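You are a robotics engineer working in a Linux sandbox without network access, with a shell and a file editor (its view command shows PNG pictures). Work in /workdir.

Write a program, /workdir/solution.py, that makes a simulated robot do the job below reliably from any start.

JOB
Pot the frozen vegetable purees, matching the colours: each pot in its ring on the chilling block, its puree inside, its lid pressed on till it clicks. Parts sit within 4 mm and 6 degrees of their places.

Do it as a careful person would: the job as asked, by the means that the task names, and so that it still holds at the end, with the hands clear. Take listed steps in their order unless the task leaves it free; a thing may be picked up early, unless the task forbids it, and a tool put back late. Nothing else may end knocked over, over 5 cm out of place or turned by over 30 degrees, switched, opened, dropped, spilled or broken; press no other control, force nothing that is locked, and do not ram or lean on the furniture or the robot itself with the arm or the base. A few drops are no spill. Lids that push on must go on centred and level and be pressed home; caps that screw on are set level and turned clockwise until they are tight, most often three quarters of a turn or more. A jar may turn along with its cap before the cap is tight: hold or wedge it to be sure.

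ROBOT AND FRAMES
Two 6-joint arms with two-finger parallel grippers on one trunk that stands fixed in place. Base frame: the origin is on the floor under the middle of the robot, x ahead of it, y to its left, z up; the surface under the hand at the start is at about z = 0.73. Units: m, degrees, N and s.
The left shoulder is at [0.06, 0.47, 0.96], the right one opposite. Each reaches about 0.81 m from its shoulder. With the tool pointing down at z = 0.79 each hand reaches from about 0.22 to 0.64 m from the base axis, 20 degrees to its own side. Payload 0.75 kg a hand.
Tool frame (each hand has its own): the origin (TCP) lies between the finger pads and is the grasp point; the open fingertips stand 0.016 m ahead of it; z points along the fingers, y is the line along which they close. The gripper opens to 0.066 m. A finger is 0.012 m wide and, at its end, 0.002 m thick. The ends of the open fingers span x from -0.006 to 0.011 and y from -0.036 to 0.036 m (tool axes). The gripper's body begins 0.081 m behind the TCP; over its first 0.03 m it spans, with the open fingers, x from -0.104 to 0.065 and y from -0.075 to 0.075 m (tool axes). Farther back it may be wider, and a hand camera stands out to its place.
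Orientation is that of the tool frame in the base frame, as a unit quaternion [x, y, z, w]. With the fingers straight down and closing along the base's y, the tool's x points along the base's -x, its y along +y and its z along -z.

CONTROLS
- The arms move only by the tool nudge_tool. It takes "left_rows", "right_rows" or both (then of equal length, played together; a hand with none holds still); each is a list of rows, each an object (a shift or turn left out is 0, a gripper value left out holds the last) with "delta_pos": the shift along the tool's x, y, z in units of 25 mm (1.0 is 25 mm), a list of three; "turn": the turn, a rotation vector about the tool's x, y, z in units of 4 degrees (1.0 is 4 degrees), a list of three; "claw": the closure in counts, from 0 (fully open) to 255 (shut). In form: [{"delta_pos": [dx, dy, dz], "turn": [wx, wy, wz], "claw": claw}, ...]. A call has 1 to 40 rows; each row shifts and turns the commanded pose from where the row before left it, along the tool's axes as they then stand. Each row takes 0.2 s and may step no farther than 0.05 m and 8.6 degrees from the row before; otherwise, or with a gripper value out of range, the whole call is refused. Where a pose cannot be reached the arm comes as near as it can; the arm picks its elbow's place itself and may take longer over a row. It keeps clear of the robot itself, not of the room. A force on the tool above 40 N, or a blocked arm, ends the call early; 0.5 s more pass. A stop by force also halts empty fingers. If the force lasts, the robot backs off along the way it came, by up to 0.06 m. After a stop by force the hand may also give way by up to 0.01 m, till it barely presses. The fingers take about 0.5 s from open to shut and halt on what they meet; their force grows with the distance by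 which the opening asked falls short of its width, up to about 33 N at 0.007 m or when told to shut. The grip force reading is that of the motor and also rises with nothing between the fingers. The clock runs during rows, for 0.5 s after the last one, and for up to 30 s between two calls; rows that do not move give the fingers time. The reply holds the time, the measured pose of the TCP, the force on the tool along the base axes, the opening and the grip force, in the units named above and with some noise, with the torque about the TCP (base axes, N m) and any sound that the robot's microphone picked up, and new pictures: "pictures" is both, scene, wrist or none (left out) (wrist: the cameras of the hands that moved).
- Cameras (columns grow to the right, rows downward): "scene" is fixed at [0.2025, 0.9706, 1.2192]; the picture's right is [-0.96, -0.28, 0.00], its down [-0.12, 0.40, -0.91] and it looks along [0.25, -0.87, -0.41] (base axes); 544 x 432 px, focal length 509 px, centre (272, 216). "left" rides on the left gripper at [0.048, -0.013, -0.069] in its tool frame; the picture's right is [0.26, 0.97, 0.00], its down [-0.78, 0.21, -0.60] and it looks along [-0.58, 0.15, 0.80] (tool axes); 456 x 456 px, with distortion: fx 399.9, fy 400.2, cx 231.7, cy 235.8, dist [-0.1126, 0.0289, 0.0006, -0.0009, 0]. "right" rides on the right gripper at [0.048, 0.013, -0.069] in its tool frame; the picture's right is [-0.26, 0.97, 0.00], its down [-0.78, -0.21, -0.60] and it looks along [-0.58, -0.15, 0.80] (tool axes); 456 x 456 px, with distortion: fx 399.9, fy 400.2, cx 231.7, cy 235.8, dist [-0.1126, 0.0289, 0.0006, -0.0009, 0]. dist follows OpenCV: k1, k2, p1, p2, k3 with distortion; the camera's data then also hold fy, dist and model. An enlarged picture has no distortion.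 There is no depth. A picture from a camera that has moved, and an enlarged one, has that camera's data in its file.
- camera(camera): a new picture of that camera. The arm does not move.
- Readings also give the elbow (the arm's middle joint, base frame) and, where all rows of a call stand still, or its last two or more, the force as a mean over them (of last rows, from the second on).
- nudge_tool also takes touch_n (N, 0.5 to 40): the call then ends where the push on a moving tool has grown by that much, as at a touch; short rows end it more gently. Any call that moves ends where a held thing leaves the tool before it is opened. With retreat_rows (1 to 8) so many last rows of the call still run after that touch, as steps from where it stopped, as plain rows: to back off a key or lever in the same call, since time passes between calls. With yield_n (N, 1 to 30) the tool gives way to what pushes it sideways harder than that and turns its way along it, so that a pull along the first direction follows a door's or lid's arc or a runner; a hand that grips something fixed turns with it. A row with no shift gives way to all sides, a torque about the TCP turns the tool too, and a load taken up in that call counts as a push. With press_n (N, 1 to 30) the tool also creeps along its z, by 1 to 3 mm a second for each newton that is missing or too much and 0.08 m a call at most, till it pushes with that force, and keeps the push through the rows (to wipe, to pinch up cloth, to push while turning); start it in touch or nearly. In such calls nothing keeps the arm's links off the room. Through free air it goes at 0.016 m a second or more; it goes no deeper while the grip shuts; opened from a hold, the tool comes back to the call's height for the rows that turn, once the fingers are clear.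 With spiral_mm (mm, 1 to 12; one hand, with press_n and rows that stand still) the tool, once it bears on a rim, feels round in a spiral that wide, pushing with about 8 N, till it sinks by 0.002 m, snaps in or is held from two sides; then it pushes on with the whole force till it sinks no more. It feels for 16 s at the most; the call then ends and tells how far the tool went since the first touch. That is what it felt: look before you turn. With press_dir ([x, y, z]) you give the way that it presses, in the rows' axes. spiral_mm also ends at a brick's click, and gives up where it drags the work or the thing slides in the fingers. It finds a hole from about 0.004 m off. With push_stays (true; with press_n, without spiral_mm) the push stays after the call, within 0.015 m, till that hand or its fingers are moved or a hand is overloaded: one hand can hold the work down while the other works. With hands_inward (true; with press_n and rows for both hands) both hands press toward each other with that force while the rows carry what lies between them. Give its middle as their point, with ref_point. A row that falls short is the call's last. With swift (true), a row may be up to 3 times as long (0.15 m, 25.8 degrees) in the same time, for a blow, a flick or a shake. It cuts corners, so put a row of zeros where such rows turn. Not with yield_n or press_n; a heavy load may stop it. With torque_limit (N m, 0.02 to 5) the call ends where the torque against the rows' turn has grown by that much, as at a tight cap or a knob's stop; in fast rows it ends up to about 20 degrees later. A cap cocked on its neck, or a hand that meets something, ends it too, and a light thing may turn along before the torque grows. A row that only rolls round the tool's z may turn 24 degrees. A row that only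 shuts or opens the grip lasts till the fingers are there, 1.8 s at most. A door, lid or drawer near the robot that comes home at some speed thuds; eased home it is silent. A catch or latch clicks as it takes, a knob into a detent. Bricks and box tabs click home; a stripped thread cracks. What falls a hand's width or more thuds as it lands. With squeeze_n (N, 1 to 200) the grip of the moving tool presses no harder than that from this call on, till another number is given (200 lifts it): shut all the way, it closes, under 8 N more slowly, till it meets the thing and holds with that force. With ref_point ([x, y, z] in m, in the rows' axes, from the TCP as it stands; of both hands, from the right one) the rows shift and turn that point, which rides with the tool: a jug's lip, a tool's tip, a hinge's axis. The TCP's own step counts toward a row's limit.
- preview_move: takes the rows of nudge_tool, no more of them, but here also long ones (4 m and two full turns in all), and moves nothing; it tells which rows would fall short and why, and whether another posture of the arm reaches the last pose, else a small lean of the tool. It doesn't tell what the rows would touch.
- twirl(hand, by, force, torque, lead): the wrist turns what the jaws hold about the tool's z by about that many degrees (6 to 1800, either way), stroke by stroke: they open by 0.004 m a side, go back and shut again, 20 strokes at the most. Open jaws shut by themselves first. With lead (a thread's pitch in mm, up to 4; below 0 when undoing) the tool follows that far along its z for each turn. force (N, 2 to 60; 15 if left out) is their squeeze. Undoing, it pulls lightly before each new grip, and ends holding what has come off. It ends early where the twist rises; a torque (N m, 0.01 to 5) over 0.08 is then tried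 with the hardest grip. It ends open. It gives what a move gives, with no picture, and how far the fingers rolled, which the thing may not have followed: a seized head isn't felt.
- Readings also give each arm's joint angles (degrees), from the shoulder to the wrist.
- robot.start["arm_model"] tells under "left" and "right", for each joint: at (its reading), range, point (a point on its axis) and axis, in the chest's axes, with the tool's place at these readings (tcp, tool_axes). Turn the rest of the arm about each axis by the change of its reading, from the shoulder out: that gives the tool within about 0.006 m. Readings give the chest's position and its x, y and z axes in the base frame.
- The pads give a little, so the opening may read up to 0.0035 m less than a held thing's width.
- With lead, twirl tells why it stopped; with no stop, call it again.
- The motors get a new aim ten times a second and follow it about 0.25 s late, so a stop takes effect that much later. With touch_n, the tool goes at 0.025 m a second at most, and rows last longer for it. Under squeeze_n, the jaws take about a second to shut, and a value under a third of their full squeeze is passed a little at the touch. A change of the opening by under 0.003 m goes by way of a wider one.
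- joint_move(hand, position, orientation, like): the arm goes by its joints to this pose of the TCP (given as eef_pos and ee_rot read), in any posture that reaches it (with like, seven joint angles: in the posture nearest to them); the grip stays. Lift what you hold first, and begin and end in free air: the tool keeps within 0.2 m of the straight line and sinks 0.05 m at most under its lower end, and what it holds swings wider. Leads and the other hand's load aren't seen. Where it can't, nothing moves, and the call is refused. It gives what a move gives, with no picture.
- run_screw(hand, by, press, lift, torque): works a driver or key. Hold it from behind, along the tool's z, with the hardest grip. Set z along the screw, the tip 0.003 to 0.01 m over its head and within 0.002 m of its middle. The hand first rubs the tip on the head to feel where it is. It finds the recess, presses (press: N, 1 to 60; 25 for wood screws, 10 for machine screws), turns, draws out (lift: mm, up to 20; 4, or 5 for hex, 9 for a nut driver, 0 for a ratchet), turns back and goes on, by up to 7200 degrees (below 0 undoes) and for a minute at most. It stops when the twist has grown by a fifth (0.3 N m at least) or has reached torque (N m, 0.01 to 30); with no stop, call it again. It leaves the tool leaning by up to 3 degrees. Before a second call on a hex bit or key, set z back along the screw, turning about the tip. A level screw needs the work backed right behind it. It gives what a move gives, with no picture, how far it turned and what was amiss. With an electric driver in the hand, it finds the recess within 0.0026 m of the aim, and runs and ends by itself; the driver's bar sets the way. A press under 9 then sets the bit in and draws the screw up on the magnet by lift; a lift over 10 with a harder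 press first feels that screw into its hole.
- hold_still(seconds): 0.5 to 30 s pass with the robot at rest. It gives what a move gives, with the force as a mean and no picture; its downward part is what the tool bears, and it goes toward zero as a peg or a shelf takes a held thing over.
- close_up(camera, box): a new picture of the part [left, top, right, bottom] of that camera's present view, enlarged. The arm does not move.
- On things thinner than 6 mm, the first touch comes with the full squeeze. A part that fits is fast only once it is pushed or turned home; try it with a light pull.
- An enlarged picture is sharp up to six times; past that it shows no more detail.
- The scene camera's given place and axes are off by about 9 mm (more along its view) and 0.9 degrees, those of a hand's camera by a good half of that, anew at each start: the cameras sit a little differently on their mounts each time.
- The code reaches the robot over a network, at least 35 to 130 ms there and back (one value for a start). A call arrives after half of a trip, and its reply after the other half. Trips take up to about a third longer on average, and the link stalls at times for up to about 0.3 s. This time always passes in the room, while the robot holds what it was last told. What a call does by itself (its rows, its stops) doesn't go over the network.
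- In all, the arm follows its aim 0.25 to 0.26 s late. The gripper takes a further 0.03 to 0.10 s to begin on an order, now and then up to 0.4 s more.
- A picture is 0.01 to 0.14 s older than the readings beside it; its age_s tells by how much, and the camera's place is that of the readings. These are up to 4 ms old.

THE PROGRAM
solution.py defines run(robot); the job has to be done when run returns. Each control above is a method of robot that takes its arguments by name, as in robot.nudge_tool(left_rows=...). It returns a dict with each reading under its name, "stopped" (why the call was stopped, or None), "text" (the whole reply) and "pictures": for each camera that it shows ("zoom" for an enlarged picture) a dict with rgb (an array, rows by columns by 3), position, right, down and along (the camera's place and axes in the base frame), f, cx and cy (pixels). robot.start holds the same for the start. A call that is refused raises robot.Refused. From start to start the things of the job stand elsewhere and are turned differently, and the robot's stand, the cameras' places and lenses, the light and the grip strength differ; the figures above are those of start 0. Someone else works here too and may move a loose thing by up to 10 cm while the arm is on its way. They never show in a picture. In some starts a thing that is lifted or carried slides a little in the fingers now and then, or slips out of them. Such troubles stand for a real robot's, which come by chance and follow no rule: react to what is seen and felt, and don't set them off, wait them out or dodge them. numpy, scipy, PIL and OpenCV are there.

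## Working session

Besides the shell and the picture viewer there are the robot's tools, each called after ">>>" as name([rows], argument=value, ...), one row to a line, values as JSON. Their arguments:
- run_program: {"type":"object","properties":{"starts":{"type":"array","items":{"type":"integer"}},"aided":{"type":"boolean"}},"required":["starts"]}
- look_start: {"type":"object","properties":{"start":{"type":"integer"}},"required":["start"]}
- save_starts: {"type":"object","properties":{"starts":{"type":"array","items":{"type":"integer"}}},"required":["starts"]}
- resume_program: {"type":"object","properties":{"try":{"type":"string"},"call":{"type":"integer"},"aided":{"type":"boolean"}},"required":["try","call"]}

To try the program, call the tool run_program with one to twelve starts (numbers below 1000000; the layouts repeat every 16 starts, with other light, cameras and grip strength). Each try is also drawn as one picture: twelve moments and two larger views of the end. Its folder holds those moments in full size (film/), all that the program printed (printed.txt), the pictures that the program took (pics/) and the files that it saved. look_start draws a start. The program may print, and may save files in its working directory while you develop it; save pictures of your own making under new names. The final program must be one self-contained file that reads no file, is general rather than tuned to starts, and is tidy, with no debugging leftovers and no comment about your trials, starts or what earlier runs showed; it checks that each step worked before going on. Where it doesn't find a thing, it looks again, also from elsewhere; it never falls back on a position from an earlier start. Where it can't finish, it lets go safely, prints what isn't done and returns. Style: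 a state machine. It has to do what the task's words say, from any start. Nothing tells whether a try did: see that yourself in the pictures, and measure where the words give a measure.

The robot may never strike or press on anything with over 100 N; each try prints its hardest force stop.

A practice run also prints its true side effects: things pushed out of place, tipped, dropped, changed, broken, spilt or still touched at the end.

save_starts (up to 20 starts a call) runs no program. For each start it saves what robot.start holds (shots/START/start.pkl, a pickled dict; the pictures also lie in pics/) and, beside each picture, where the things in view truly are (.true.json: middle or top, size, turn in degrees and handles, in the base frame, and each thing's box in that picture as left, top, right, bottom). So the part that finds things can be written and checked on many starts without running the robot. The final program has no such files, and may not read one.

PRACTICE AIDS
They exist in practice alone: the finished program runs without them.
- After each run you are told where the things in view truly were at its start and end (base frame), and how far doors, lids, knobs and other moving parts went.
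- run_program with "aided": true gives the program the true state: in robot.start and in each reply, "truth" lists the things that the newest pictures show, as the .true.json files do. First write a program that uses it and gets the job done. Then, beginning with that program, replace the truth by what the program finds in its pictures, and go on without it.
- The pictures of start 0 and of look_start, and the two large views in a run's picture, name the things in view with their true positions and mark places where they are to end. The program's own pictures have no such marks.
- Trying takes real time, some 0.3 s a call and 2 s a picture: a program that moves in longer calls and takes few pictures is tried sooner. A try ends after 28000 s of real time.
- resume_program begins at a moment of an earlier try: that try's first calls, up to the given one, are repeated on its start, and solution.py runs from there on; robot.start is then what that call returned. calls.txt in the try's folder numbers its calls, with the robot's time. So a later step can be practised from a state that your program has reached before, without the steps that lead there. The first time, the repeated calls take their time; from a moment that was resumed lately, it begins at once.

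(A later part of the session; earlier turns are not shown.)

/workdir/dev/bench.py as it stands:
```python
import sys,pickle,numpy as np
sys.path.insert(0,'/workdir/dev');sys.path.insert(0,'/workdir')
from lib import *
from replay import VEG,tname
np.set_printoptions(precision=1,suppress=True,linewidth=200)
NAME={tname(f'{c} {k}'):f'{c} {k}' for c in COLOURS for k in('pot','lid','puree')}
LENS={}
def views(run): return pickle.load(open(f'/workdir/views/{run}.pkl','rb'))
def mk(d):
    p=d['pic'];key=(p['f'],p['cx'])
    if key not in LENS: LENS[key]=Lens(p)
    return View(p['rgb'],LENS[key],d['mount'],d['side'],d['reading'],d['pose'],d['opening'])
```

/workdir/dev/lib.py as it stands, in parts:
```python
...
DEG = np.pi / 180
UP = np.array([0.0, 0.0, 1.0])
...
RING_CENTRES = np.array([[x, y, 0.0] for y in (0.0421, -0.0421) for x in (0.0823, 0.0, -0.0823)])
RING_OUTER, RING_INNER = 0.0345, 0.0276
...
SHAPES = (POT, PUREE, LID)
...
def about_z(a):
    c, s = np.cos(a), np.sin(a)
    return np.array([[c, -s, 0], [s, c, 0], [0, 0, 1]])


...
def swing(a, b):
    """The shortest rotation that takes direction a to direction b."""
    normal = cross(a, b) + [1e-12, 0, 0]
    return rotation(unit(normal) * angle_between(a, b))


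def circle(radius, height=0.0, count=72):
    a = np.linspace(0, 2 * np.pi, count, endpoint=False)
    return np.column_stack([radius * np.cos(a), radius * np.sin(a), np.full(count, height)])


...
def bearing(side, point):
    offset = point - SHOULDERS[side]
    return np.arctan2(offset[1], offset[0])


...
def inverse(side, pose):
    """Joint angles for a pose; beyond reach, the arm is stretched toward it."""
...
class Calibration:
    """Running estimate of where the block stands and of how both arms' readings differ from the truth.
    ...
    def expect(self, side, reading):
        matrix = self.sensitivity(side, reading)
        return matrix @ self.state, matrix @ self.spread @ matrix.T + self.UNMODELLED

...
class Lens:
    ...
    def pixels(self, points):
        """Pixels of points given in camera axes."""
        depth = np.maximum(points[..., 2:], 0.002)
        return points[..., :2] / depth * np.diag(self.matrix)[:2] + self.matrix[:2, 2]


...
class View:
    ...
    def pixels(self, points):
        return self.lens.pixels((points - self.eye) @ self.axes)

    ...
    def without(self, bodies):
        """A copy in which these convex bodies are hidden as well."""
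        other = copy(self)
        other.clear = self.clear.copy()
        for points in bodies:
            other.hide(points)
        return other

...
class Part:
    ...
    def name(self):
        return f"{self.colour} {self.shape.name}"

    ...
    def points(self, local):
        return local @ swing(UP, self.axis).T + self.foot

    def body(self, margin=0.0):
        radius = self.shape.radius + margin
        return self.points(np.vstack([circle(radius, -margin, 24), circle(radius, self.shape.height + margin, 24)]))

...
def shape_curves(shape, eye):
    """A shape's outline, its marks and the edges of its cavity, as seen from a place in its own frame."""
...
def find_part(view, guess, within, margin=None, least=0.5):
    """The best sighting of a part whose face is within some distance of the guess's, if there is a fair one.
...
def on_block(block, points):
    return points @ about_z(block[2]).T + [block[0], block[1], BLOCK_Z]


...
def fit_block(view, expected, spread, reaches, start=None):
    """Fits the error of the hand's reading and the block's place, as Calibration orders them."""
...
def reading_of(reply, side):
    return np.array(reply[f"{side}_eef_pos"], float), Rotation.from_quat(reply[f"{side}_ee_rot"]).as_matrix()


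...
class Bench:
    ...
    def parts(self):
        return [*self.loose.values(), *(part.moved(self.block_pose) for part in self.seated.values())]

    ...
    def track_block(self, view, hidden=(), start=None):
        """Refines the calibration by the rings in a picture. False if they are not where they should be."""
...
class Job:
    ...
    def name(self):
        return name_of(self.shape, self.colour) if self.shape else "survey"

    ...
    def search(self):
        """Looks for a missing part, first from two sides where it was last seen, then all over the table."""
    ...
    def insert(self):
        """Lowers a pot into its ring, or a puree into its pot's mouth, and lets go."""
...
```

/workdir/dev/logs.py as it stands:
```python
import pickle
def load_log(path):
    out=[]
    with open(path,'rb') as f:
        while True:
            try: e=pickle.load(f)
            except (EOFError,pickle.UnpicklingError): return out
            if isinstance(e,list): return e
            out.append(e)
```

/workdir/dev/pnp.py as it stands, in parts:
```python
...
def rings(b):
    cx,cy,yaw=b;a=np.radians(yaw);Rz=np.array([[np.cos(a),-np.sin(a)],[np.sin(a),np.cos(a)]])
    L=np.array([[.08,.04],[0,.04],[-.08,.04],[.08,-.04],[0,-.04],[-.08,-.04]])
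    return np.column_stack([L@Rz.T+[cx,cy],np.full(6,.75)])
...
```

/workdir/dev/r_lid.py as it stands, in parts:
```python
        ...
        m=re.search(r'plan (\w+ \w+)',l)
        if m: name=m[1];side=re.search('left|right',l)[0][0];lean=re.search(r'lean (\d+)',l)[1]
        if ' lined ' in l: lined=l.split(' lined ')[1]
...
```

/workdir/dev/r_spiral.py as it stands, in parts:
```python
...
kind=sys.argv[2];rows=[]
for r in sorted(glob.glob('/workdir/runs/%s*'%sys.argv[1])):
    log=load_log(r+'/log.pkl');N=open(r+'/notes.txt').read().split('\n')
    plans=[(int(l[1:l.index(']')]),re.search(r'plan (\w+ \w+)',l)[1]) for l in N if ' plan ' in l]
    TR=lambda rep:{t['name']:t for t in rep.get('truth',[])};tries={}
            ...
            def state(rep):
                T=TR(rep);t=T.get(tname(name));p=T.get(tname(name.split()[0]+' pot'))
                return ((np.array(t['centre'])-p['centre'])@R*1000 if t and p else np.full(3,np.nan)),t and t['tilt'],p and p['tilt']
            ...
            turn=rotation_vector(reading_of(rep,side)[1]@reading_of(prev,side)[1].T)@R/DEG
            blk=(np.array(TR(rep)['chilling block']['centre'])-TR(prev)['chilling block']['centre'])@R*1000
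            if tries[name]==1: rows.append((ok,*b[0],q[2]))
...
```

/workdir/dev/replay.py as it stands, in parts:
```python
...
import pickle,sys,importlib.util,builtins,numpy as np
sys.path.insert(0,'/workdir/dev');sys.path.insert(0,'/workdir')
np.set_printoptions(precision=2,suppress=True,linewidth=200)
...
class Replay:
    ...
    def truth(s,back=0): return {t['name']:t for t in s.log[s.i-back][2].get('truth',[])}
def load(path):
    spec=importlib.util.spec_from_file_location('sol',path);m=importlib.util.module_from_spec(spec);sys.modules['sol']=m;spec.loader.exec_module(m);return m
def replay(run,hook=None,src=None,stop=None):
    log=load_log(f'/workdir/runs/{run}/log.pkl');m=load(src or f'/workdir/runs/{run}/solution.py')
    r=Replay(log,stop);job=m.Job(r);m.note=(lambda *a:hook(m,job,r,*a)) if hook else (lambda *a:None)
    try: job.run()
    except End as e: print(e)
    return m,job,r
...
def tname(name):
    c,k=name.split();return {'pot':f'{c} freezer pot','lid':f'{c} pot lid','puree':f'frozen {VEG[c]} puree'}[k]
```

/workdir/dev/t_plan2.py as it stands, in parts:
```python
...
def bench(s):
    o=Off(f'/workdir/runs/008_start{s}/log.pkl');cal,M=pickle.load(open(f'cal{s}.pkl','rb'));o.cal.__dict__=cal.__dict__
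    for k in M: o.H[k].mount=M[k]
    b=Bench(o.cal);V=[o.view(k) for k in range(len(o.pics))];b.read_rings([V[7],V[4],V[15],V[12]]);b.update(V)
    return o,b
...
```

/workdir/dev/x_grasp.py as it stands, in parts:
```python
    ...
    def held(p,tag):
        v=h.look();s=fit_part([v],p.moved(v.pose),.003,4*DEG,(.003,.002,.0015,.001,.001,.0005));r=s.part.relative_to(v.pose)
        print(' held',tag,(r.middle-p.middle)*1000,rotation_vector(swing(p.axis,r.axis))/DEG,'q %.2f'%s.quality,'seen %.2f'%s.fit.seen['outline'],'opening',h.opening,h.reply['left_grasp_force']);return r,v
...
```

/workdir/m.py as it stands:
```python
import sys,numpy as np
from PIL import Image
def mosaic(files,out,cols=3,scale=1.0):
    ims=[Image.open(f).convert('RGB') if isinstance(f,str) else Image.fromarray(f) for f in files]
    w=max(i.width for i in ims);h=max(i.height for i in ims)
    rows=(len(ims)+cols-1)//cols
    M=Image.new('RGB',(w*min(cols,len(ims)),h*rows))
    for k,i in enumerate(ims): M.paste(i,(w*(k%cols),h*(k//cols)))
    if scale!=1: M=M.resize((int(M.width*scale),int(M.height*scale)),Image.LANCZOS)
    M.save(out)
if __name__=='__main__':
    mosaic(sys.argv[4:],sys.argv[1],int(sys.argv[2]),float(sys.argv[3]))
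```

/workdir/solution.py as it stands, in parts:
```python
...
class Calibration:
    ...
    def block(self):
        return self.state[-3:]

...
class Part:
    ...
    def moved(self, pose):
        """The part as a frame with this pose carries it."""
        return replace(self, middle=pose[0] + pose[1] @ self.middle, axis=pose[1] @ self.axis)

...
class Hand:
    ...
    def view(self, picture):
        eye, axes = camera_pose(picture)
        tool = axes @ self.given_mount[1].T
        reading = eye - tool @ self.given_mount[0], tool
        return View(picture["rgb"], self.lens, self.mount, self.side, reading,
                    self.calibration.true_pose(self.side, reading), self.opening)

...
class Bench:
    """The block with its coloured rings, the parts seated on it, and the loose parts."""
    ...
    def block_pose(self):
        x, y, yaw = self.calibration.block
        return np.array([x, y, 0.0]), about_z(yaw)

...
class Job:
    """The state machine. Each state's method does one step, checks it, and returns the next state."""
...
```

```bash
cd /workdir; cat > dev/r_aim.py <<'EOF'
import glob,re,sys
sys.path.insert(0,'/workdir/dev')
from replay import *
from lib import *
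np.set_printoptions(precision=1,suppress=True,linewidth=200)
out={}
for r in sorted(glob.glob('/workdir/runs/%s*'%sys.argv[1])):
    L=open(r+'/notes.txt').read().split('\n');name='';log=load_log(r+'/log.pkl');TR=lambda k:{t['name']:t for t in log[k][2].get('truth',[])}
    for i,l in enumerate(L):
        m=re.search(r'plan (\w+ \w+)',l)
        if m: name=m[1];side=re.search('left|right',l)[0]
        if ' lined ' in l:
            n=int(l[1:l.index(']')]);rd=reading_of(log[n][2],side);R=about_z(bearing(side,rd[0]));H=about_z(np.arctan2(rd[1][1,0],rd[1][0,0]))
            def st(k):
                T=TR(k);t=T.get(tname(name));b=T.get('chilling block')
                if not t or not b: return None
                if name.endswith('pot'): rings=RING_CENTRES@about_z(b['yaw']*DEG).T+b['centre']
                elif tname(name.split()[0]+' pot') in T: rings=np.array([T[tname(name.split()[0]+' pot')]['centre']])
                else: return None
                d=np.array(t['centre'])-rings;return d[np.linalg.norm(d,axis=1).argmin()]*1000
            a=st(n)
            if a is None or np.hypot(*a[:2])>8: continue
            miss=np.array(re.search(r'lined \[(.*?)\]',l)[1].split(),float)
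            b=st(int(L[i+1][1:L[i+1].index(']')])) if ' lower ' in L[i+1] else None
            out.setdefault(name.split()[1],[]).append(np.r_[(a@R)[:2],((a-miss)@R),((a-miss)@H)[:2],(b@R)[:2] if b is not None else [np.nan]*2,inverse(side,rd)[2]/DEG])
for k,A in out.items():
    A=np.array(A);print(k,len(A),'true rad,tan | true-believed rad,tan,z | along heading, across | after lower rad,tan | elbow')
    for nm,B in(('all',A),('elb<60',A[A[:,-1]<60]),('elb>60',A[A[:,-1]>=60])): print('  ',nm,len(B),np.nanmean(B,0),np.nanstd(B,0))
EOF
python3 dev/r_aim.py 016 2>&1 | grep -v -i "warn\|nanm\|nanvar"
```

```text
pot 77 true rad,tan | true-believed rad,tan,z | along heading, across | after lower rad,tan | elbow
   all 77 [ 0.4  0.2  0.5  0.2 34.5  0.5  0.3  0.1 -0.  61.2] [ 1.3  1.2  1.1  1.2  0.5  1.1  1.2  1.4  0.9 13.6]
   elb<60 49 [ 0.4  0.2  0.5  0.2 34.6  0.5  0.3  0.1 -0.1 52.3] [1.2 1.2 1.  1.2 0.5 1.2 1.1 1.4 0.9 4.9]
   elb>60 28 [ 0.4  0.3  0.5  0.1 34.3  0.5  0.4  0.1  0.1 76.7] [1.3 1.3 1.2 1.1 0.4 1.1 1.3 1.3 0.9 9.3]
puree 69 true rad,tan | true-believed rad,tan,z | along heading, across | after lower rad,tan | elbow
   all 69 [-0.1  0.1  0.1  0.1 44.   0.1  0.2 -0.5  0.2 59.6] [ 1.4  1.2  1.3  1.   1.6  1.   1.3  1.4  1.4 11.4]
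   elb<60 44 [ 0.   0.1  0.2  0.  44.   0.1  0.1 -0.3  0.3 52. ] [0.9 1.1 0.9 1.  1.7 0.9 1.  1.4 1.4 4.6]
   elb>60 25 [-0.3 -0.  -0.1  0.1 43.9  0.1  0.4 -0.7 -0.  72.9] [1.9 1.3 1.8 1.1 1.3 1.1 1.8 1.4 1.3 6.4]
lid 52 true rad,tan | true-believed rad,tan,z | along heading, across | after lower rad,tan | elbow
   all 52 [-0.1 -0.   0.   0.  33.8  0.1  0.1  nan  nan 54.4] [ 1.4  1.4  1.4  1.3  0.7  1.3  1.3  nan  nan 12.2]
   elb<60 38 [ 0.2 -0.   0.3  0.  33.8  0.3  0.1  nan  nan 48.2] [1.2 1.4 1.3 1.1 0.7 1.2 1.2 nan nan 5.9]
   elb>60 14 [-0.8  0.  -0.7 -0.  33.8 -0.5 -0.1  nan  nan 71.2] [1.5 1.6 1.4 1.6 0.9 1.4 1.7 nan nan 8.2]
```

```bash
cd /workdir/dev; cat > d_aim.py <<'EOF'
"""believed against true places at each aim; -> /tmp/aim_RUN.pkl"""
from replay import *
for run in sys.argv[1:]:
    log=load_log(f'/workdir/runs/{run}/log.pkl');m=load(f'/workdir/runs/{run}/solution.py');m.print=lambda *a,**k:None
    r=Replay(log);job=m.Job(r);rows=[]
    def snap(kind):
        if not(job.move and job.move.to_seat and job.held): return
        h=job.hand;rows.append(dict(kind=kind,i=r.i,name=job.name,side=h.side,reading=h.reading,pose=h.pose,part=job.held.moved(h.pose).middle,axis=job.held.moved(h.pose).axis,
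            goal=job.bench.goal(job.shape,job.colour,.78).middle,ring=job.bench.block_pose[0]+job.bench.block_pose[1]@job.bench.rings[job.colour],block=job.calibration.block.copy(),truth=r.truth(),heading=job.move.heading))
    take=m.Job.take_aim
    def ta(j): take(j);snap('aim')
    m.Job.take_aim=ta
    m.note=lambda *a:snap('lined') if a[0]=='lined' else None
    try: job.run()
    except End as e: print(e)
    pickle.dump(rows,open(f'/tmp/aim_{run}.pkl','wb'));print(run,len(rows),r.i,len(log))
EOF
export OMP_NUM_THREADS=1 OPENBLAS_NUM_THREADS=1; (python3 d_aim.py 016_start0 016_start5 016_start6 016_start13 & python3 d_aim.py 016_start9 016_start14 016_start11 016_start10; wait) 2>&1 | tail -20
```

```text
016_start0 67 652 653
016_start5 66 640 641
016_start6 63 569 570
016_start13 66 520 521
016_start9 69 670 671
016_start14 66 636 637
016_start11 63 538 539
016_start10 69 687 688
```

```bash
cd /workdir/dev; cat > r_aim2.py <<'EOF'
from replay import *
from lib import *
import glob
np.set_printoptions(precision=2,suppress=True,linewidth=200)
out={}
for f in sorted(glob.glob('/tmp/aim_016*.pkl')):
    rows=pickle.load(open(f,'rb'));per=[]
    for n,d in enumerate(rows):
        T=d['truth'];t=T.get(tname(d['name']));b=T.get('chilling block');p=T.get(tname(d['name'].split()[0]+' pot'));kind=d['name'].split()[1]
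        if not t or not b or (kind!='pot' and not p): continue
        R=about_z(bearing(d['side'],d['pose'][0]))
        # true ring: use the believed yaw error only through the truth's rounded yaw
        rings=RING_CENTRES@about_z(b['yaw']*DEG).T+b['centre'];ring=rings[np.linalg.norm((rings-d['ring'])[:,:2],axis=1).argmin()]
        goal=ring if kind=='pot' else np.array(p['centre'])
        e=lambda a,b:((np.array(a)-b)@R)[:2]*1000
        stage='lined' if d['kind']=='lined' else 'aim2' if n+1<len(rows) and rows[n+1]['kind']=='lined' else 'aim1' if n+2<len(rows) and rows[n+2]['kind']=='lined' else 'post'
        d['err']=np.r_[e(t['centre'],d['part'])-e(goal,d['goal']),e(t['centre'],d['part']),e(goal,d['goal']),e(ring,d['ring']),e(goal,d['goal'])-e(ring,d['ring'])]
        drift=d['err'][2:4]-rows[n-1]['err'][2:4] if stage in('lined','aim2') and 'err' in rows[n-1] else [np.nan]*2
        if np.abs(d['err'][:2]).max()<6: out.setdefault((kind,stage),[]).append(np.r_[d['err'],drift])
print('relative | part abs | goal abs | ring abs | goal in ring | drift of part error')
for k in sorted(out):
    A=np.array(out[k])
    if k[1]!='post': print(k,len(A),'\n  mean',np.nanmean(A,0),'\n  std ',np.nanstd(A,0))
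EOF
python3 r_aim2.py 2>&1 | grep -v -i "warn\|nanm\|nanvar"
```

```text
relative | part abs | goal abs | ring abs | goal in ring | drift of part error
('lid', 'aim1') 31 
  mean [-0.1   0.22 -2.23  0.78 -2.13  0.56 -2.51  0.67  0.38 -0.11   nan   nan] 
  std  [1.25 0.8  2.48 3.69 2.3  3.83 2.58 3.49 1.05 0.94  nan  nan]
('lid', 'aim2') 31 
  mean [-0.2   0.24 -2.34  0.81 -2.14  0.56 -2.52  0.67  0.38 -0.11 -0.11  0.03] 
  std  [1.33 0.89 2.6  3.79 2.27 3.83 2.54 3.49 1.05 0.94 0.47 0.51]
('lid', 'lined') 31 
  mean [-0.1   0.16 -2.17  0.73 -2.07  0.57 -2.52  0.67  0.45 -0.1   0.17 -0.07] 
  std  [1.42 0.81 2.57 3.84 2.23 3.86 2.54 3.5  1.12 0.97 0.42 0.48]
('pot', 'aim1') 52 
  mean [ 0.54  0.23 -1.8  -1.66 -2.35 -1.89 -2.35 -1.89  0.    0.     nan   nan] 
  std  [1.24 1.21 3.06 3.09 2.77 2.81 2.77 2.81 0.   0.    nan  nan]
('pot', 'aim2') 52 
  mean [ 0.46  0.39 -1.93 -1.48 -2.39 -1.87 -2.39 -1.87  0.    0.   -0.13  0.18] 
  std  [1.26 1.11 3.06 3.09 2.8  2.82 2.8  2.82 0.   0.   0.62 0.55]
('pot', 'lined') 52 
  mean [ 0.57  0.35 -1.82 -1.52 -2.39 -1.87 -2.39 -1.87  0.    0.    0.11 -0.04] 
  std  [1.23 1.09 3.06 3.14 2.8  2.82 2.8  2.82 0.   0.   0.4  0.46]
('puree', 'aim1') 48 
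  mean [ 0.11  0.31 -2.3   0.34 -2.41  0.03 -2.28  0.18 -0.13 -0.15   nan   nan] 
  std  [0.95 0.98 2.48 3.84 2.36 3.84 2.27 3.79 0.77 0.48  nan  nan]
('puree', 'aim2') 47 
  mean [ 0.12  0.12 -2.22  0.13 -2.34  0.01 -2.19  0.17 -0.15 -0.16  0.02 -0.16] 
  std  [1.16 1.07 2.45 3.91 2.34 3.87 2.22 3.83 0.76 0.48 0.75 0.51]
('puree', 'lined') 47 
  mean [ 0.23  0.15 -2.12  0.15 -2.34  0.   -2.19  0.16 -0.15 -0.16  0.11  0.03] 
  std  [1.02 1.06 2.4  3.82 2.34 3.87 2.22 3.83 0.76 0.48 0.46 0.4 ]
```

```bash
cd /workdir/dev; cat >> r_aim2.py <<'EOF'
EOF
cat > r_aim3.py <<'EOF'
exec(open('r_aim2.py').read().split("out={}")[0])
np.set_printoptions(precision=1,suppress=True,linewidth=200,formatter={'float':lambda x:'%4.1f'%x})
for f in sorted(glob.glob('/tmp/aim_016*.pkl')):
    rows=pickle.load(open(f,'rb'));S={}
    for n,d in enumerate(rows):
        T=d['truth'];t=T.get(tname(d['name']));b=T.get('chilling block');p=T.get(tname(d['name'].split()[0]+' pot'));kind=d['name'].split()[1]
        if not t or not b or (kind!='pot' and not p) or d['kind']!='lined' or kind=='lid': continue
        E=[]
        for d in rows[n-1:n+1]:
            T=d['truth'];t=T[tname(d['name'])];b=T['chilling block'];p=T.get(tname(d['name'].split()[0]+' pot'))
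            rings=RING_CENTRES@about_z(b['yaw']*DEG).T+b['centre'];ring=rings[np.linalg.norm((rings-d['ring'])[:,:2],axis=1).argmin()]
            goal=ring if kind=='pot' else np.array(p['centre']);E.append((t['centre']-d['part']-goal+d['goal'])*1000)
        e=np.mean(E,0);S.setdefault(kind,[]).append('%s%s %s h%4.0f'%(d['name'][0],d['side'][0],e[:2],d['heading']/DEG))
    print(f[-8:-4],'yaw err %.1f'%((d['block'][2]/DEG-b['yaw']+90)%180-90))
    for k,v in S.items(): print('  ',k[:3],' '.join(v))
EOF
python3 r_aim3.py
```

```text
art0 yaw err 1.0
   pot rr [-0.1  0.3] h  69 gl [ 1.5 -0.9] h -58 ol [ 2.0 -1.4] h -69 pl [ 1.3 -0.1] h -68 wl [ 2.6 -0.6] h -64 yl [ 2.3 -0.9] h -74
   pur rr [ 0.6  0.3] h  59 gr [ 0.5  0.4] h  59 ol [ 1.6 -0.7] h -59 pr [ 0.7  0.5] h  74 wr [ 1.5  0.1] h  80 yl [ 0.7 -0.3] h -84
rt10 yaw err 0.4
   pot rr [ 0.1  1.3] h  49 gl [ 0.7  0.7] h -64 ol [ 0.4  1.1] h -69 pl [ 0.8  1.5] h -68 wl [ 0.7  1.4] h -63 yl [ 0.9  0.9] h -74
   pur rr [-0.7  0.5] h  59 gr [ 0.5  1.5] h  51 ol [ 0.4  1.6] h -59 pl [ 0.9  0.8] h -68 wl [ 0.1  1.4] h -63 yl [ 0.4  1.2] h -84
rt11 yaw err -0.0
   pot rl [-1.4  0.6] h-107 gl [-1.2  1.2] h -93 ol [ 0.1  0.1] h-161 pl [-2.0  0.8] h -72 wl [-2.0  1.0] h -68 yl [-1.5  1.3] h -96
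   pur rl [-2.2  0.5] h -87 gr [-0.4  0.0] h 100 or [ 0.4  0.4] h  81 pl [-1.8  0.9] h -82 wr [-6.0 -4.4] h 106 yl [ 0.1 -0.2] h-136
rt13 yaw err -0.0
   pot rl [ 1.4  1.1] h -65 gl [ 1.8  1.0] h -57 ol [ 2.1 -0.6] h-118 pr [ 0.0  0.3] h  24 wl [ 2.7  0.3] h -74 yl [ 2.6  1.1] h -71
   pur rl [ 1.1  1.1] h -64 gr [-0.3 -0.5] h  67 or [ 0.2  0.4] h   4 pl [ 2.1  1.4] h -63 wr [-0.1  1.1] h  86 yl [ 1.5  1.5] h -91
rt14 yaw err -0.3
   pot rr [-0.7 -0.0] h  45 gl [ 0.8  0.9] h -58 ol [ 0.8  0.6] h -58 ol [-0.4  2.2] h -52 pl [ 2.0  0.9] h -30 wl [ 1.4  0.8] h -69 yl [ 0.7  0.4] h -93
   pur rr [-0.6 -0.9] h  59 gr [-0.5 -0.8] h  54 ol [ 2.1  0.2] h -48 pr [ 0.9  0.1] h  54 wr [-0.2  0.9] h  15 yl [ 2.5  1.4] h-103
art5 yaw err -0.1
   pot rr [-1.3 -0.4] h  52 gl [ 0.5 -2.2] h -49 ol [ 1.0 -2.7] h -51 ol [-0.3 -1.0] h -51 pr [ 0.3  0.3] h  64 wl [ 0.9 -2.2] h -57 yl [ 0.5 -2.1] h -71
   pur rr [-0.6  0.1] h  52 gr [-0.3  0.2] h  53 ol [ 0.1 -2.2] h -51 pr [-0.8 -0.6] h  74 wr [ 0.4 -1.5] h  68 yl [-0.7 -1.4] h -81
art6 yaw err 0.3
   pot rl [ 0.0 -0.3] h -63 gl [ 0.1 -0.8] h -88 ol [ 0.3 -0.7] h -94 pr [-0.3  1.3] h  72 wl [ 1.3 -0.6] h -67 wl [ 0.4 -0.6] h -63 yl [ 0.7 -1.6] h -89
   pur rl [ 0.2 -1.3] h -56 gr [-0.7  0.1] h  82 or [-2.3 -2.5] h 108 pl [ 1.4 -1.1] h -54 wr [ 1.2  0.1] h  87 yl [ 0.4 -0.9] h -99
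art9 yaw err 0.7
   pot rr [-0.3  0.4] h  51 gl [ 1.7 -2.2] h -48 gl [ 0.4 -1.7] h -48 ol [ 1.2 -2.6] h -46 pr [-1.3  0.2] h  62 wl [ 0.7 -1.7] h -66 yl [ 1.1 -1.3] h -55
   pur rr [ 0.3 -0.4] h  51 gr [ 0.8 -0.8] h  48 ol [ 1.7 -2.0] h -50 pr [-0.9  1.0] h  52 wr [ 1.0 -1.3] h  61 yl [ 0.4 -1.9] h -55
```

```bash
cd /workdir/dev; cat > d_aim.py <<'EOF'
"""views at each aim with the state; -> /tmp/aim_RUN.pkl"""
from replay import *
for run in sys.argv[1:]:
    log=load_log(f'/workdir/runs/{run}/log.pkl');m=load(f'/workdir/runs/{run}/solution.py');m.print=m.note=lambda *a,**k:None
    r=Replay(log);job=m.Job(r);rows=[];track=m.Bench.track_block;P=lambda p:(p.shape.name,p.middle.copy(),p.axis.copy(),p.colour)
    def tb(b,view,hidden=(),start=None):
        h=[h for h in job.hands if h.side==view.side][0];c=job.calibration
        d=dict(i=r.i,name=job.name,side=view.side,mount=view.mount,reading=view.reading,pose=view.pose,opening=view.opening,pic=log[r.i][2]['pictures'][view.side],why=sys._getframe(2).f_code.co_name,
               cal=(c.state.copy(),c.spread.copy()),rings=dict(b.rings),seated={k:P(p) for k,p in b.seated.items()},loose={k:P(p) for k,p in b.loose.items()},hidden=[P(p) for p in hidden],
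               held=job.held and P(job.held),truth=r.truth())
        if job.shape: rows.append(d)
        return track(b,view,hidden,start)
    m.Bench.track_block=tb
    try: job.run()
    except End as e: print(e)
    pickle.dump(rows,open(f'/workdir/views/aim_{run}.pkl','wb'));print(run,len(rows),r.i,len(log))
EOF
export OMP_NUM_THREADS=1 OPENBLAS_NUM_THREADS=1; rm ../views/014*; (python3 d_aim.py 016_start0 016_start5 016_start13 & python3 d_aim.py 016_start9  016_start11 016_start10; wait) 2>&1 | tail -20; grep block ../runs/016_start9/notes.txt | sed -n 8,30p | tr '\n' ' '
```

```text
016_start0 66 652 653
016_start5 63 640 641
016_start13 63 520 521
016_start9 62 670 671
016_start11 60 538 539
016_start10 63 687 688
[43]   block 0.68 0.91 0.71 [78]   block 0.25 0.94 1.05 [80]   block 0.18 1.00 0.14 [93]   block 0.56 0.94 0.75 [107]   block 0.28 0.88 0.98 [109]   block 0.16 0.99 0.21 [122]   block 0.28 0.86 4.79 [124]   block 0.16 0.97 0.45 [132]   block 0.58 0.90 1.00 [146]   block 0.13 0.82 0.89 [148]   block 0.11 0.90 0.50 [157]   block 0.43 0.96 0.34 [173]   block 0.18 0.90 1.30 [175]   block 0.12 0.84 0.18 [182]   block 0.33 0.97 0.61 [197]   block 0.13 0.89 0.50 [199]   block 0.14 0.97 0.64 [214]   block 0.32 0.93 0.20 [226]   block 0.09 0.95 0.17 [228]   block 0.06 0.93 0.12 [237]   block 0.14 1.00 0.29 [272]   block 0.10 1.00 0.09 [274]   block 0.09 1.00 0.30 
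```

```bash
cd /workdir/dev; cat > aimset.py <<'EOF'
from bench import *
from m import mosaic
SH={s.name:s for s in SHAPES};PP=lambda p:Part(SH[p[0]],*p[1:])
def aims(run): return pickle.load(open(f'/workdir/views/aim_{run}.pkl','rb'))
def bench_of(d):
    c=Calibration();c.state,c.spread=d['cal'];b=Bench(c);b.rings=d['rings'];b.seated={k:PP(p) for k,p in d['seated'].items()};b.loose={k:PP(p) for k,p in d['loose'].items()};return b
def overlay(v,b,parts,S=2):
    im=cv2.resize(np.clip(v.rgb*1.2,0,255).astype(np.uint8),None,fx=S,fy=S,interpolation=cv2.INTER_CUBIC)
    def dots(P,c):
        for u in v.pixels(P)*S+(S-1)/2: cv2.circle(im,(int(round(u[0])),int(round(u[1]))),1,c,-1)
    for c in RING_CENTRES:
        for r in(RING_INNER,RING_OUTER): dots(on_block(b.calibration.block,c+circle(r,0,60)),(0,255,255))
    for part in parts:
        for nm,(p,_) in shape_curves(part.shape,swing(UP,part.axis).T@(v.eye-part.foot)).items(): dots(part.points(p),(255,0,255))
    return im
if __name__=='__main__':
    D={d['i']:d for d in aims(sys.argv[1])};ims=[]
    for i in sys.argv[2:]:
        d=D[int(i)];v=mk(d);b=bench_of(d);H=[PP(p) for p in d['hidden']];b.track_block(v,H);ims.append(overlay(v,b,[PP(d['held']).moved(v.pose)] if d['held'] else H))
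    mosaic(ims,'../v/a.png',2,.9)
EOF
python3 aimset.py 016_start9 109 148
```

```text
(no output)
```

View /workdir/v/a.png

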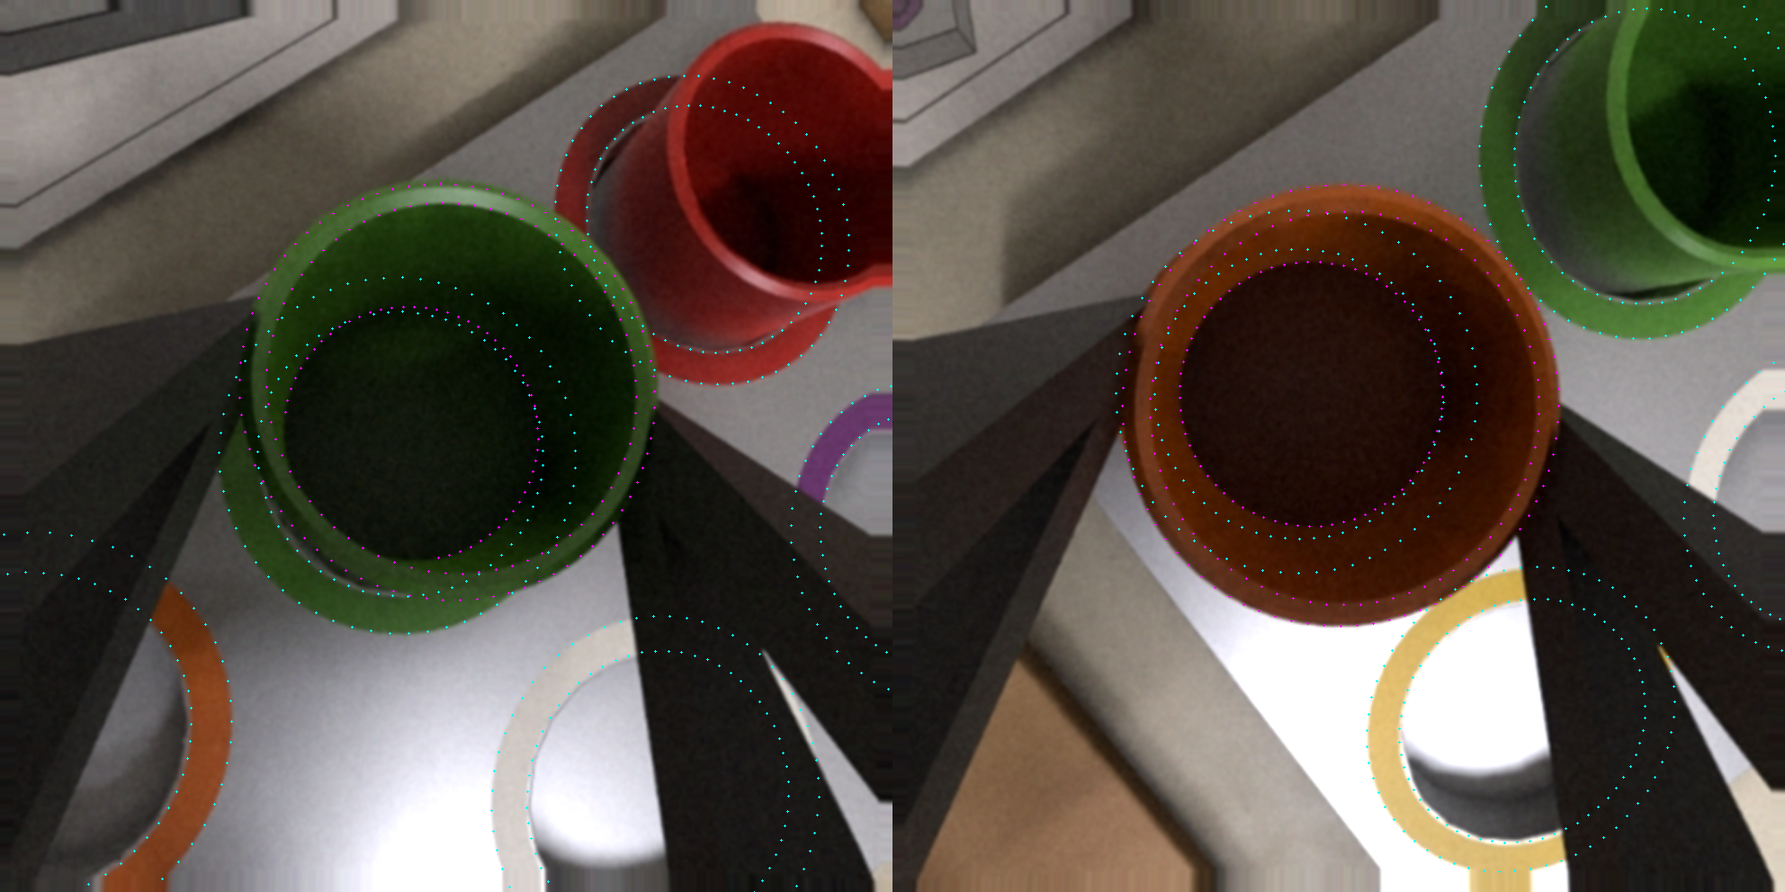

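```bash
cd /workdir/dev; python3 - <<'EOF'
from aimset import *
D={d['i']:d for d in aims('016_start9')};ims=[]
d=D[148];v=mk(d);b=bench_of(d);p=PP(d['held']).moved(v.pose)
print(d['held'],d['opening'],d['mount'][0]*1000,p.tilt/DEG,d['truth'][tname(d['name'])],p.middle)
s=find_part(v,p,.012,8,0.);print(s.part.middle-p.middle,s.fit.support,s.fit.seen)
im=np.clip(255*(v.rgb/255)**.6,0,255).astype(np.uint8)
a=cv2.resize(im[80:380,110:410],None,fx=3,fy=3,interpolation=cv2.INTER_CUBIC);bb=a.copy()
m=cv2.resize(v.clear[80:380,110:410],None,fx=3,fy=3,interpolation=cv2.INTER_NEAREST);bb[m==0]=bb[m==0]//2+[0,0,80]
for nm,(q,_) in shape_curves(p.shape,swing(UP,p.axis).T@(v.eye-p.foot)).items():
    for u in (v.pixels(p.points(q))-[110,80])*3+1: cv2.circle(bb,(int(round(u[0])),int(round(u[1]))),2,(0,255,0),-1)
mosaic([a,bb],'../v/a.png',2,.8)
EOF
```

```text
('pot', array([-0., -0.,  0.]), array([ 0.5,  0. , -0.9]), 'orange') 0.05 [ 49.2 -13.2 -66.5] 0.1221882105155257 {'name': 'orange freezer pot', 'centre': [0.614, 0.087, 0.783], 'size': [0.051, 0.051, 0.044], 'yaw': -167.0, 'tilt': 0, 'foot_top_z': [0.761, 0.805]} [0.6 0.1 0.8]
[-0. -0. -0.] {'outline': np.float64(0.9682539682539683), 'mark': np.float64(0.7741935483870968), 'floor': np.float64(0.9142857142857143)} {'outline': np.float64(0.7875), 'mark': np.float64(0.8857142857142857), 'floor': np.float64(1.0)}
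```

View /workdir/v/a.png

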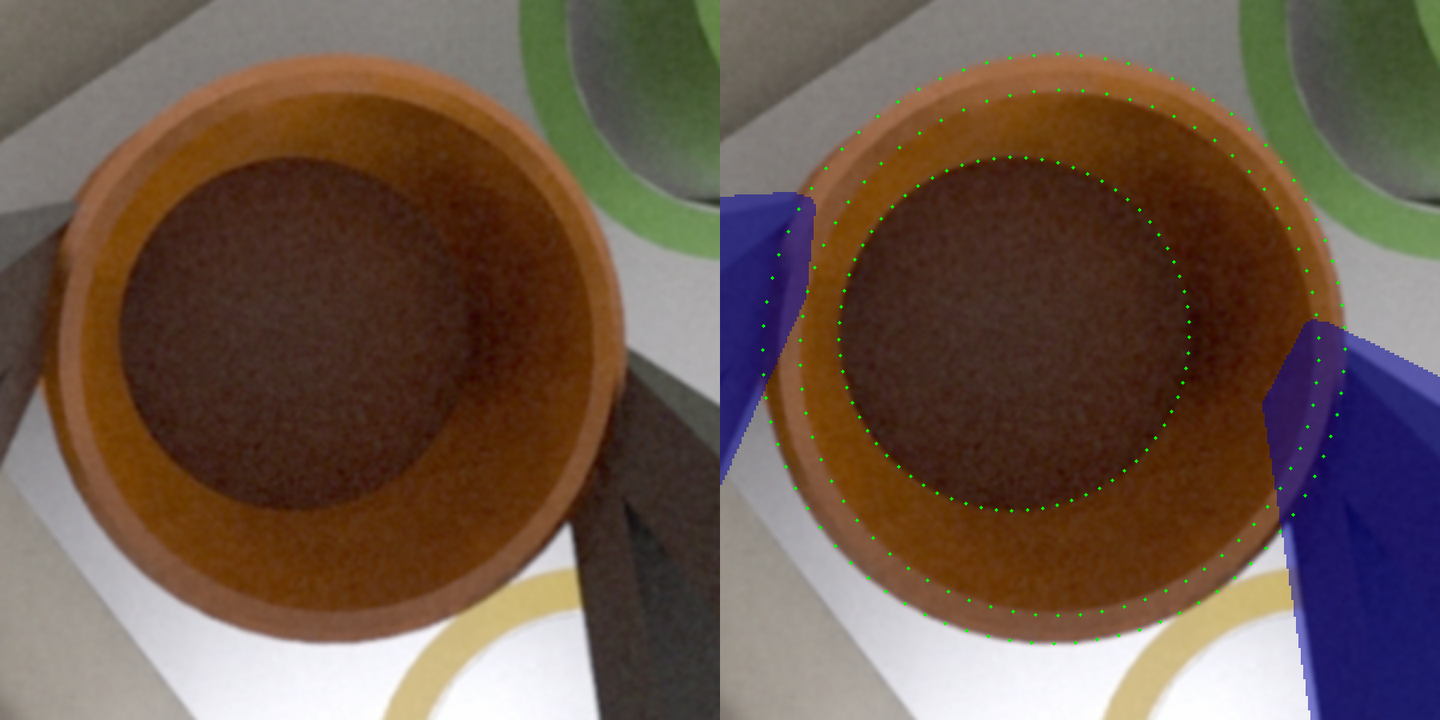

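```bash
cd /workdir/dev; python3 - <<'EOF'
from aimset import *
np.set_printoptions(precision=1,suppress=True,linewidth=200,formatter={'float':lambda x:'%5.1f'%x})
for run in('016_start9','016_start13'):
  for d in aims(run)[:22]:
    v=mk(d);b=bench_of(d);H=[PP(p) for p in d['hidden']];T=d['truth'];t=T.get(tname(d['name']));tb=T['chilling block']
    p=PP(d['held']).moved(v.pose) if d['held'] else None
    e0,sp=b.calibration.expect(v.side,v.reading);bare=v.without(q.body(0.002) for q in [*b.parts(),*H])
    fit=fit_block(bare,e0,sp+np.diag([.01**2]*3+[(3*DEG)**2]*3+[0]*3),(8,5,3,2,2));dv=fit.values-e0
    b.track_block(v,H)
    if p: p=PP(d['held']).moved(v.pose)
    blk=b.calibration.block
    print(d['i'],d['name'],d['side'][0],d['why'][:8],'blk true-bel',(np.array(tb['centre'][:2])-blk[:2])*1000,'%.1f'%((tb['yaw']-blk[2]/DEG+90)%180-90),'part true-bel',p and (t['centre']-p.middle)*1000,'tilt',p and p.axis[:2]/DEG,t['tilt'],'free fit',dv[:3]*1000,dv[3:6]/DEG,'+-',np.sqrt(np.diag(fit.spread))[3:6]/DEG)
EOF
```

```text
78 red pot r take_aim blk true-bel [ -3.6  -0.9] 0.2 part true-bel [ -3.6  -0.6  -1.3] tilt [ -0.1   0.3] 0 free fit [  1.2   1.6  -0.1] [ -0.0   0.2   0.0] +- [  0.3   0.4   0.7]
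80 red pot r take_aim blk true-bel [ -3.4  -0.8] 0.3 part true-bel [ -3.2  -0.0  -1.8] tilt [ -0.1   0.1] 0 free fit [  0.2   0.2   0.2] [ -0.1   0.0   0.0] +- [  0.2   0.3   0.6]
93 red pot r look_at_ blk true-bel [ -3.4  -0.4] 0.2 part true-bel None tilt None 0 free fit [ -0.6  -0.2  -0.3] [  0.1   0.0   0.0] +- [  0.1   0.2   0.5]
107 green pot l take_aim blk true-bel [ -2.7  -1.2] 0.1 part true-bel [ -2.8  -1.3  -0.9] tilt [  0.2  -0.4] 1 free fit [  0.4  -1.2  -0.3] [ -0.1   0.1  -0.1] +- [  0.2   0.4   0.5]
109 green pot l take_aim blk true-bel [ -2.6  -1.3] 0.1 part true-bel [ -2.3  -1.6  -0.7] tilt [  0.0  -0.2] 0 free fit [ -0.1  -0.4   0.0] [  0.1  -0.1  -0.0] +- [  0.3   0.6   0.5]
122 green pot l take_aim blk true-bel [ -1.3  -1.6] 0.2 part true-bel [ -2.2  -1.0  -0.5] tilt [  0.4  -0.1] 1 free fit [ -0.9   1.4  -0.3] [ -0.0   0.2   0.2] +- [  0.2   0.5   0.5]
124 green pot l take_aim blk true-bel [ -1.5  -1.4] 0.2 part true-bel [ -1.9  -1.8  -1.4] tilt [  0.0  -0.3] 0 free fit [ -0.4   0.2   0.2] [ -0.1  -0.2   0.0] +- [  0.3   0.5   0.5]
132 green pot l look_at_ blk true-bel [ -1.7  -1.7] 0.3 part true-bel None tilt None 0 free fit [ -0.5   0.2  -0.2] [ -0.0   0.1   0.0] +- [  0.1   0.2   0.5]
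146 orange pot l take_aim blk true-bel [ -1.6  -1.2] 0.3 part true-bel [ -2.5  -1.2  -2.1] tilt [  0.1   0.3] 0 free fit [ -0.8  -0.2   0.5] [  0.5  -0.4   0.1] +- [  0.6   0.7   0.6]
148 orange pot l take_aim blk true-bel [ -1.7  -1.2] 0.3 part true-bel [ -2.3  -2.1  -1.7] tilt [ -0.0   0.1] 0 free fit [  1.1  -1.1  -0.6] [  0.6   0.8  -0.3] +- [  0.3   0.6   0.5]
157 orange pot l look_at_ blk true-bel [ -1.7  -1.1] 0.4 part true-bel None tilt None 0 free fit [ -0.3   0.2  -0.1] [ -0.0   0.1   0.0] +- [  0.2   0.3   0.4]
173 purple pot r take_aim blk true-bel [ -2.2  -1.0] 0.3 part true-bel [ -2.7  -0.1  -1.3] tilt [ -0.1   0.1] 0 free fit [ -0.9   0.4  -0.4] [ -0.0   0.2   0.0] +- [  0.5   0.8   0.5]
175 purple pot r take_aim blk true-bel [ -2.3  -1.0] 0.2 part true-bel [ -3.2  -0.7  -1.5] tilt [ -0.2  -0.1] 0 free fit [ -0.3  -0.6  -1.1] [  0.5  -0.4   0.1] +- [  0.6   0.8   0.4]
182 purple pot r look_at_ blk true-bel [ -2.2  -1.0] 0.3 part true-bel None tilt None 0 free fit [  0.3  -0.4   0.0] [ -0.0   0.2   0.0] +- [  0.2   0.4   0.4]
197 white pot l take_aim blk true-bel [ -2.7  -1.3] 0.3 part true-bel [ -2.7  -1.3  -1.8] tilt [  0.4  -0.3] 1 free fit [  0.2  -0.8  -0.2] [  0.0   0.2   0.0] +- [  0.3   0.7   0.4]
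199 white pot l take_aim blk true-bel [ -2.7  -1.1] 0.3 part true-bel [ -2.6  -1.4  -2.0] tilt [  0.2  -0.3] 1 free fit [  0.2   0.1  -0.4] [ -0.0   0.1   0.0] +- [  0.2   0.5   0.4]
214 white pot l look_at_ blk true-bel [ -2.7  -1.2] 0.3 part true-bel None tilt None 0 free fit [ -0.1  -0.1  -0.0] [  0.1   0.1   0.0] +- [  0.3   0.5   0.3]
226 yellow pot l take_aim blk true-bel [ -2.6  -1.0] 0.3 part true-bel [ -2.8  -1.2  -2.0] tilt [ -0.1  -0.0] 0 free fit [  0.1   0.1  -0.3] [  0.1  -0.0   0.0] +- [  1.0   1.0   0.4]
228 yellow pot l take_aim blk true-bel [ -2.6  -1.0] 0.4 part true-bel [ -3.1  -1.2  -1.4] tilt [ -0.3   0.4] 0 free fit [ -0.3   0.3  -0.4] [ -0.2  -0.3   0.1] +- [  1.6   1.2   0.4]
237 yellow pot l look_at_ blk true-bel [ -2.6  -0.8] 0.4 part true-bel None tilt None 0 free fit [  0.0   0.4   0.1] [ -0.0   0.0   0.0] +- [  0.5   0.5   0.4]
272 red puree r take_aim blk true-bel [ -2.8  -0.7] 0.3 part true-bel [ -3.7  -0.2  -0.3] tilt [ -0.1   0.0] 0 free fit [ -0.3   0.0  -0.2] [  0.1  -0.0  -0.0] +- [  0.4   0.6   0.5]
274 red puree r take_aim blk true-bel [ -2.7  -0.6] 0.3 part true-bel [ -2.9   0.2   0.2] tilt [  0.3   0.5] 0 free fit [  0.2   0.2  -0.1] [  0.1   0.0  -0.0] +- [  0.6   0.7   0.4]
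57 red pot l take_aim blk true-bel [ -5.0   1.3] 0.0 part true-bel [ -4.3   1.6  -2.9] tilt [  0.1  -0.1] 1 free fit [  0.7  -1.3  -1.0] [  0.1   0.3  -0.0] +- [  0.6   1.0   0.5]
59 red pot l take_aim blk true-bel [ -5.0   1.4] 0.1 part true-bel [ -5.4   1.2  -2.0] tilt [ -0.2   0.0] 0 free fit [ -0.7   0.9  -0.6] [ -0.7  -0.6   0.3] +- [  0.7   1.3   0.6]
68 red pot l look_at_ blk true-bel [ -4.6   1.2] 0.0 part true-bel None tilt None 0 free fit [  0.5   0.2  -0.1] [ -0.1   0.3  -0.1] +- [  0.1   0.2   0.4]
79 green pot l take_aim blk true-bel [ -4.6   1.2] -0.0 part true-bel [ -4.6   1.0  -1.8] tilt [  0.0   0.3] 0 free fit [  0.7   0.7  -1.3] [ -0.4   0.3  -0.2] +- [  0.3   0.3   0.4]
81 green pot l take_aim blk true-bel [ -4.6   1.3] 0.0 part true-bel [ -4.4   1.3  -1.7] tilt [ -0.1   0.1] 0 free fit [  0.1   0.0  -0.2] [ -0.1   0.0   0.1] +- [  0.3   0.3   0.4]
88 green pot l look_at_ blk true-bel [ -4.5   1.3] 0.0 part true-bel None tilt None 0 free fit [ -0.1   0.4  -0.5] [ -0.1   0.1  -0.0] +- [  0.2   0.1   0.3]
100 orange pot l take_aim blk true-bel [ -4.8   1.2] 0.0 part true-bel [ -4.0   0.0  -1.6] tilt [ -0.1  -0.3] 0 free fit [  0.2  -1.5   0.1] [  0.5   0.2  -0.0] +- [  1.0   1.8   0.5]
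102 orange pot l take_aim blk true-bel [ -4.8   1.0] 0.1 part true-bel [ -4.6   0.7  -1.2] tilt [ -0.2   0.1] 0 free fit [ -0.0  -0.9  -0.3] [  0.4  -0.1   0.0] +- [  1.1   2.2   0.4]
111 orange pot l look_at_ blk true-bel [ -4.8   1.2] 0.0 part true-bel None tilt None 0 free fit [  0.6   0.6   0.2] [ -0.2   0.1  -0.0] +- [  0.4   0.3   0.3]
124 purple pot r take_aim blk true-bel [ -4.9   1.6] 0.0 part true-bel [ -4.7   1.6  -2.4] tilt [  0.4   0.1] 1 free fit [ -0.7  -1.7  -1.3] [  1.0  -0.0  -0.4] +- [  0.8   0.4   0.5]
126 purple pot r take_aim blk true-bel [ -4.5   1.8] 0.1 part true-bel [ -4.5   1.8  -2.0] tilt [ -0.1   0.0] 0 free fit [  1.0   0.9  -0.8] [ -0.2   0.6   0.1] +- [  0.5   0.4   0.4]
134 purple pot r look_at_ blk true-bel [ -4.7   1.7] 0.0 part true-bel None tilt None 0 free fit [ -0.1  -0.4  -0.3] [ -0.1  -0.1  -0.1] +- [  0.5   0.5   0.3]
148 white pot l take_aim blk true-bel [ -4.7   1.5] 0.1 part true-bel [ -3.7   1.8  -2.3] tilt [  0.2  -0.3] 0 free fit [  0.0  -0.5  -1.0] [  0.2   0.0   0.1] +- [  0.6   0.5   0.4]
150 white pot l take_aim blk true-bel [ -4.6   1.4] 0.1 part true-bel [ -3.6   0.8  -1.5] tilt [ -0.2   0.2] 0 free fit [ -0.1  -0.1  -0.8] [ -0.1  -0.0   0.0] +- [  0.4   0.3   0.3]
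159 white pot l look_at_ blk true-bel [ -4.6   1.3] 0.1 part true-bel None tilt None 0 free fit [ -0.4   0.0  -0.5] [ -0.1  -0.1  -0.1] +- [  0.4   0.4   0.3]
175 yellow pot l take_aim blk true-bel [ -4.6   1.3] 0.2 part true-bel [ -4.1   1.1  -2.3] tilt [ -0.1   0.0] 0 free fit [ -0.2  -0.2  -0.1] [  0.0  -0.1   0.2] +- [  1.4   1.2   0.4]
177 yellow pot l take_aim blk true-bel [ -4.6   1.4] 0.2 part true-bel [ -3.8   1.7  -1.7] tilt [ -0.0  -0.4] 0 free fit [  0.1   0.3  -0.5] [  0.0   0.1   0.0] +- [  2.2   1.1   0.3]
188 yellow pot l look_at_ blk true-bel [ -4.6   1.4] 0.2 part true-bel None tilt None 0 free fit [  1.1   0.8   0.0] [ -0.2   0.6  -0.0] +- [  0.8   0.9   0.3]
199 red puree l take_aim blk true-bel [ -4.5   1.5] 0.2 part true-bel [ -5.1   1.7   0.7] tilt [ -0.3   0.1] 1 free fit [  0.8   0.1  -0.6] [ -0.1   0.4  -0.1] +- [  0.8   1.0   0.4]
201 red puree l take_aim blk true-bel [ -4.4   1.4] 0.1 part true-bel [ -5.0   1.3   0.8] tilt [  0.2  -0.2] 0 free fit [  1.4  -0.3   0.0] [  0.1   0.7  -0.2] +- [  1.0   1.1   0.4]
209 red puree l look_at_ blk true-bel [ -4.3   1.4] 0.1 part true-bel None tilt None 0 free fit [ -0.1   0.3  -0.3] [ -0.1  -0.0   0.0] +- [  0.6   0.5   0.3]
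225 green puree r take_aim blk true-bel [ -4.8   1.4] 0.1 part true-bel [ -5.1   0.6   0.8] tilt [  0.1  -0.0] 0 free fit [ -0.5   0.1  -0.4] [  0.0   0.2  -0.1] +- [  0.7   0.6   0.4]
```

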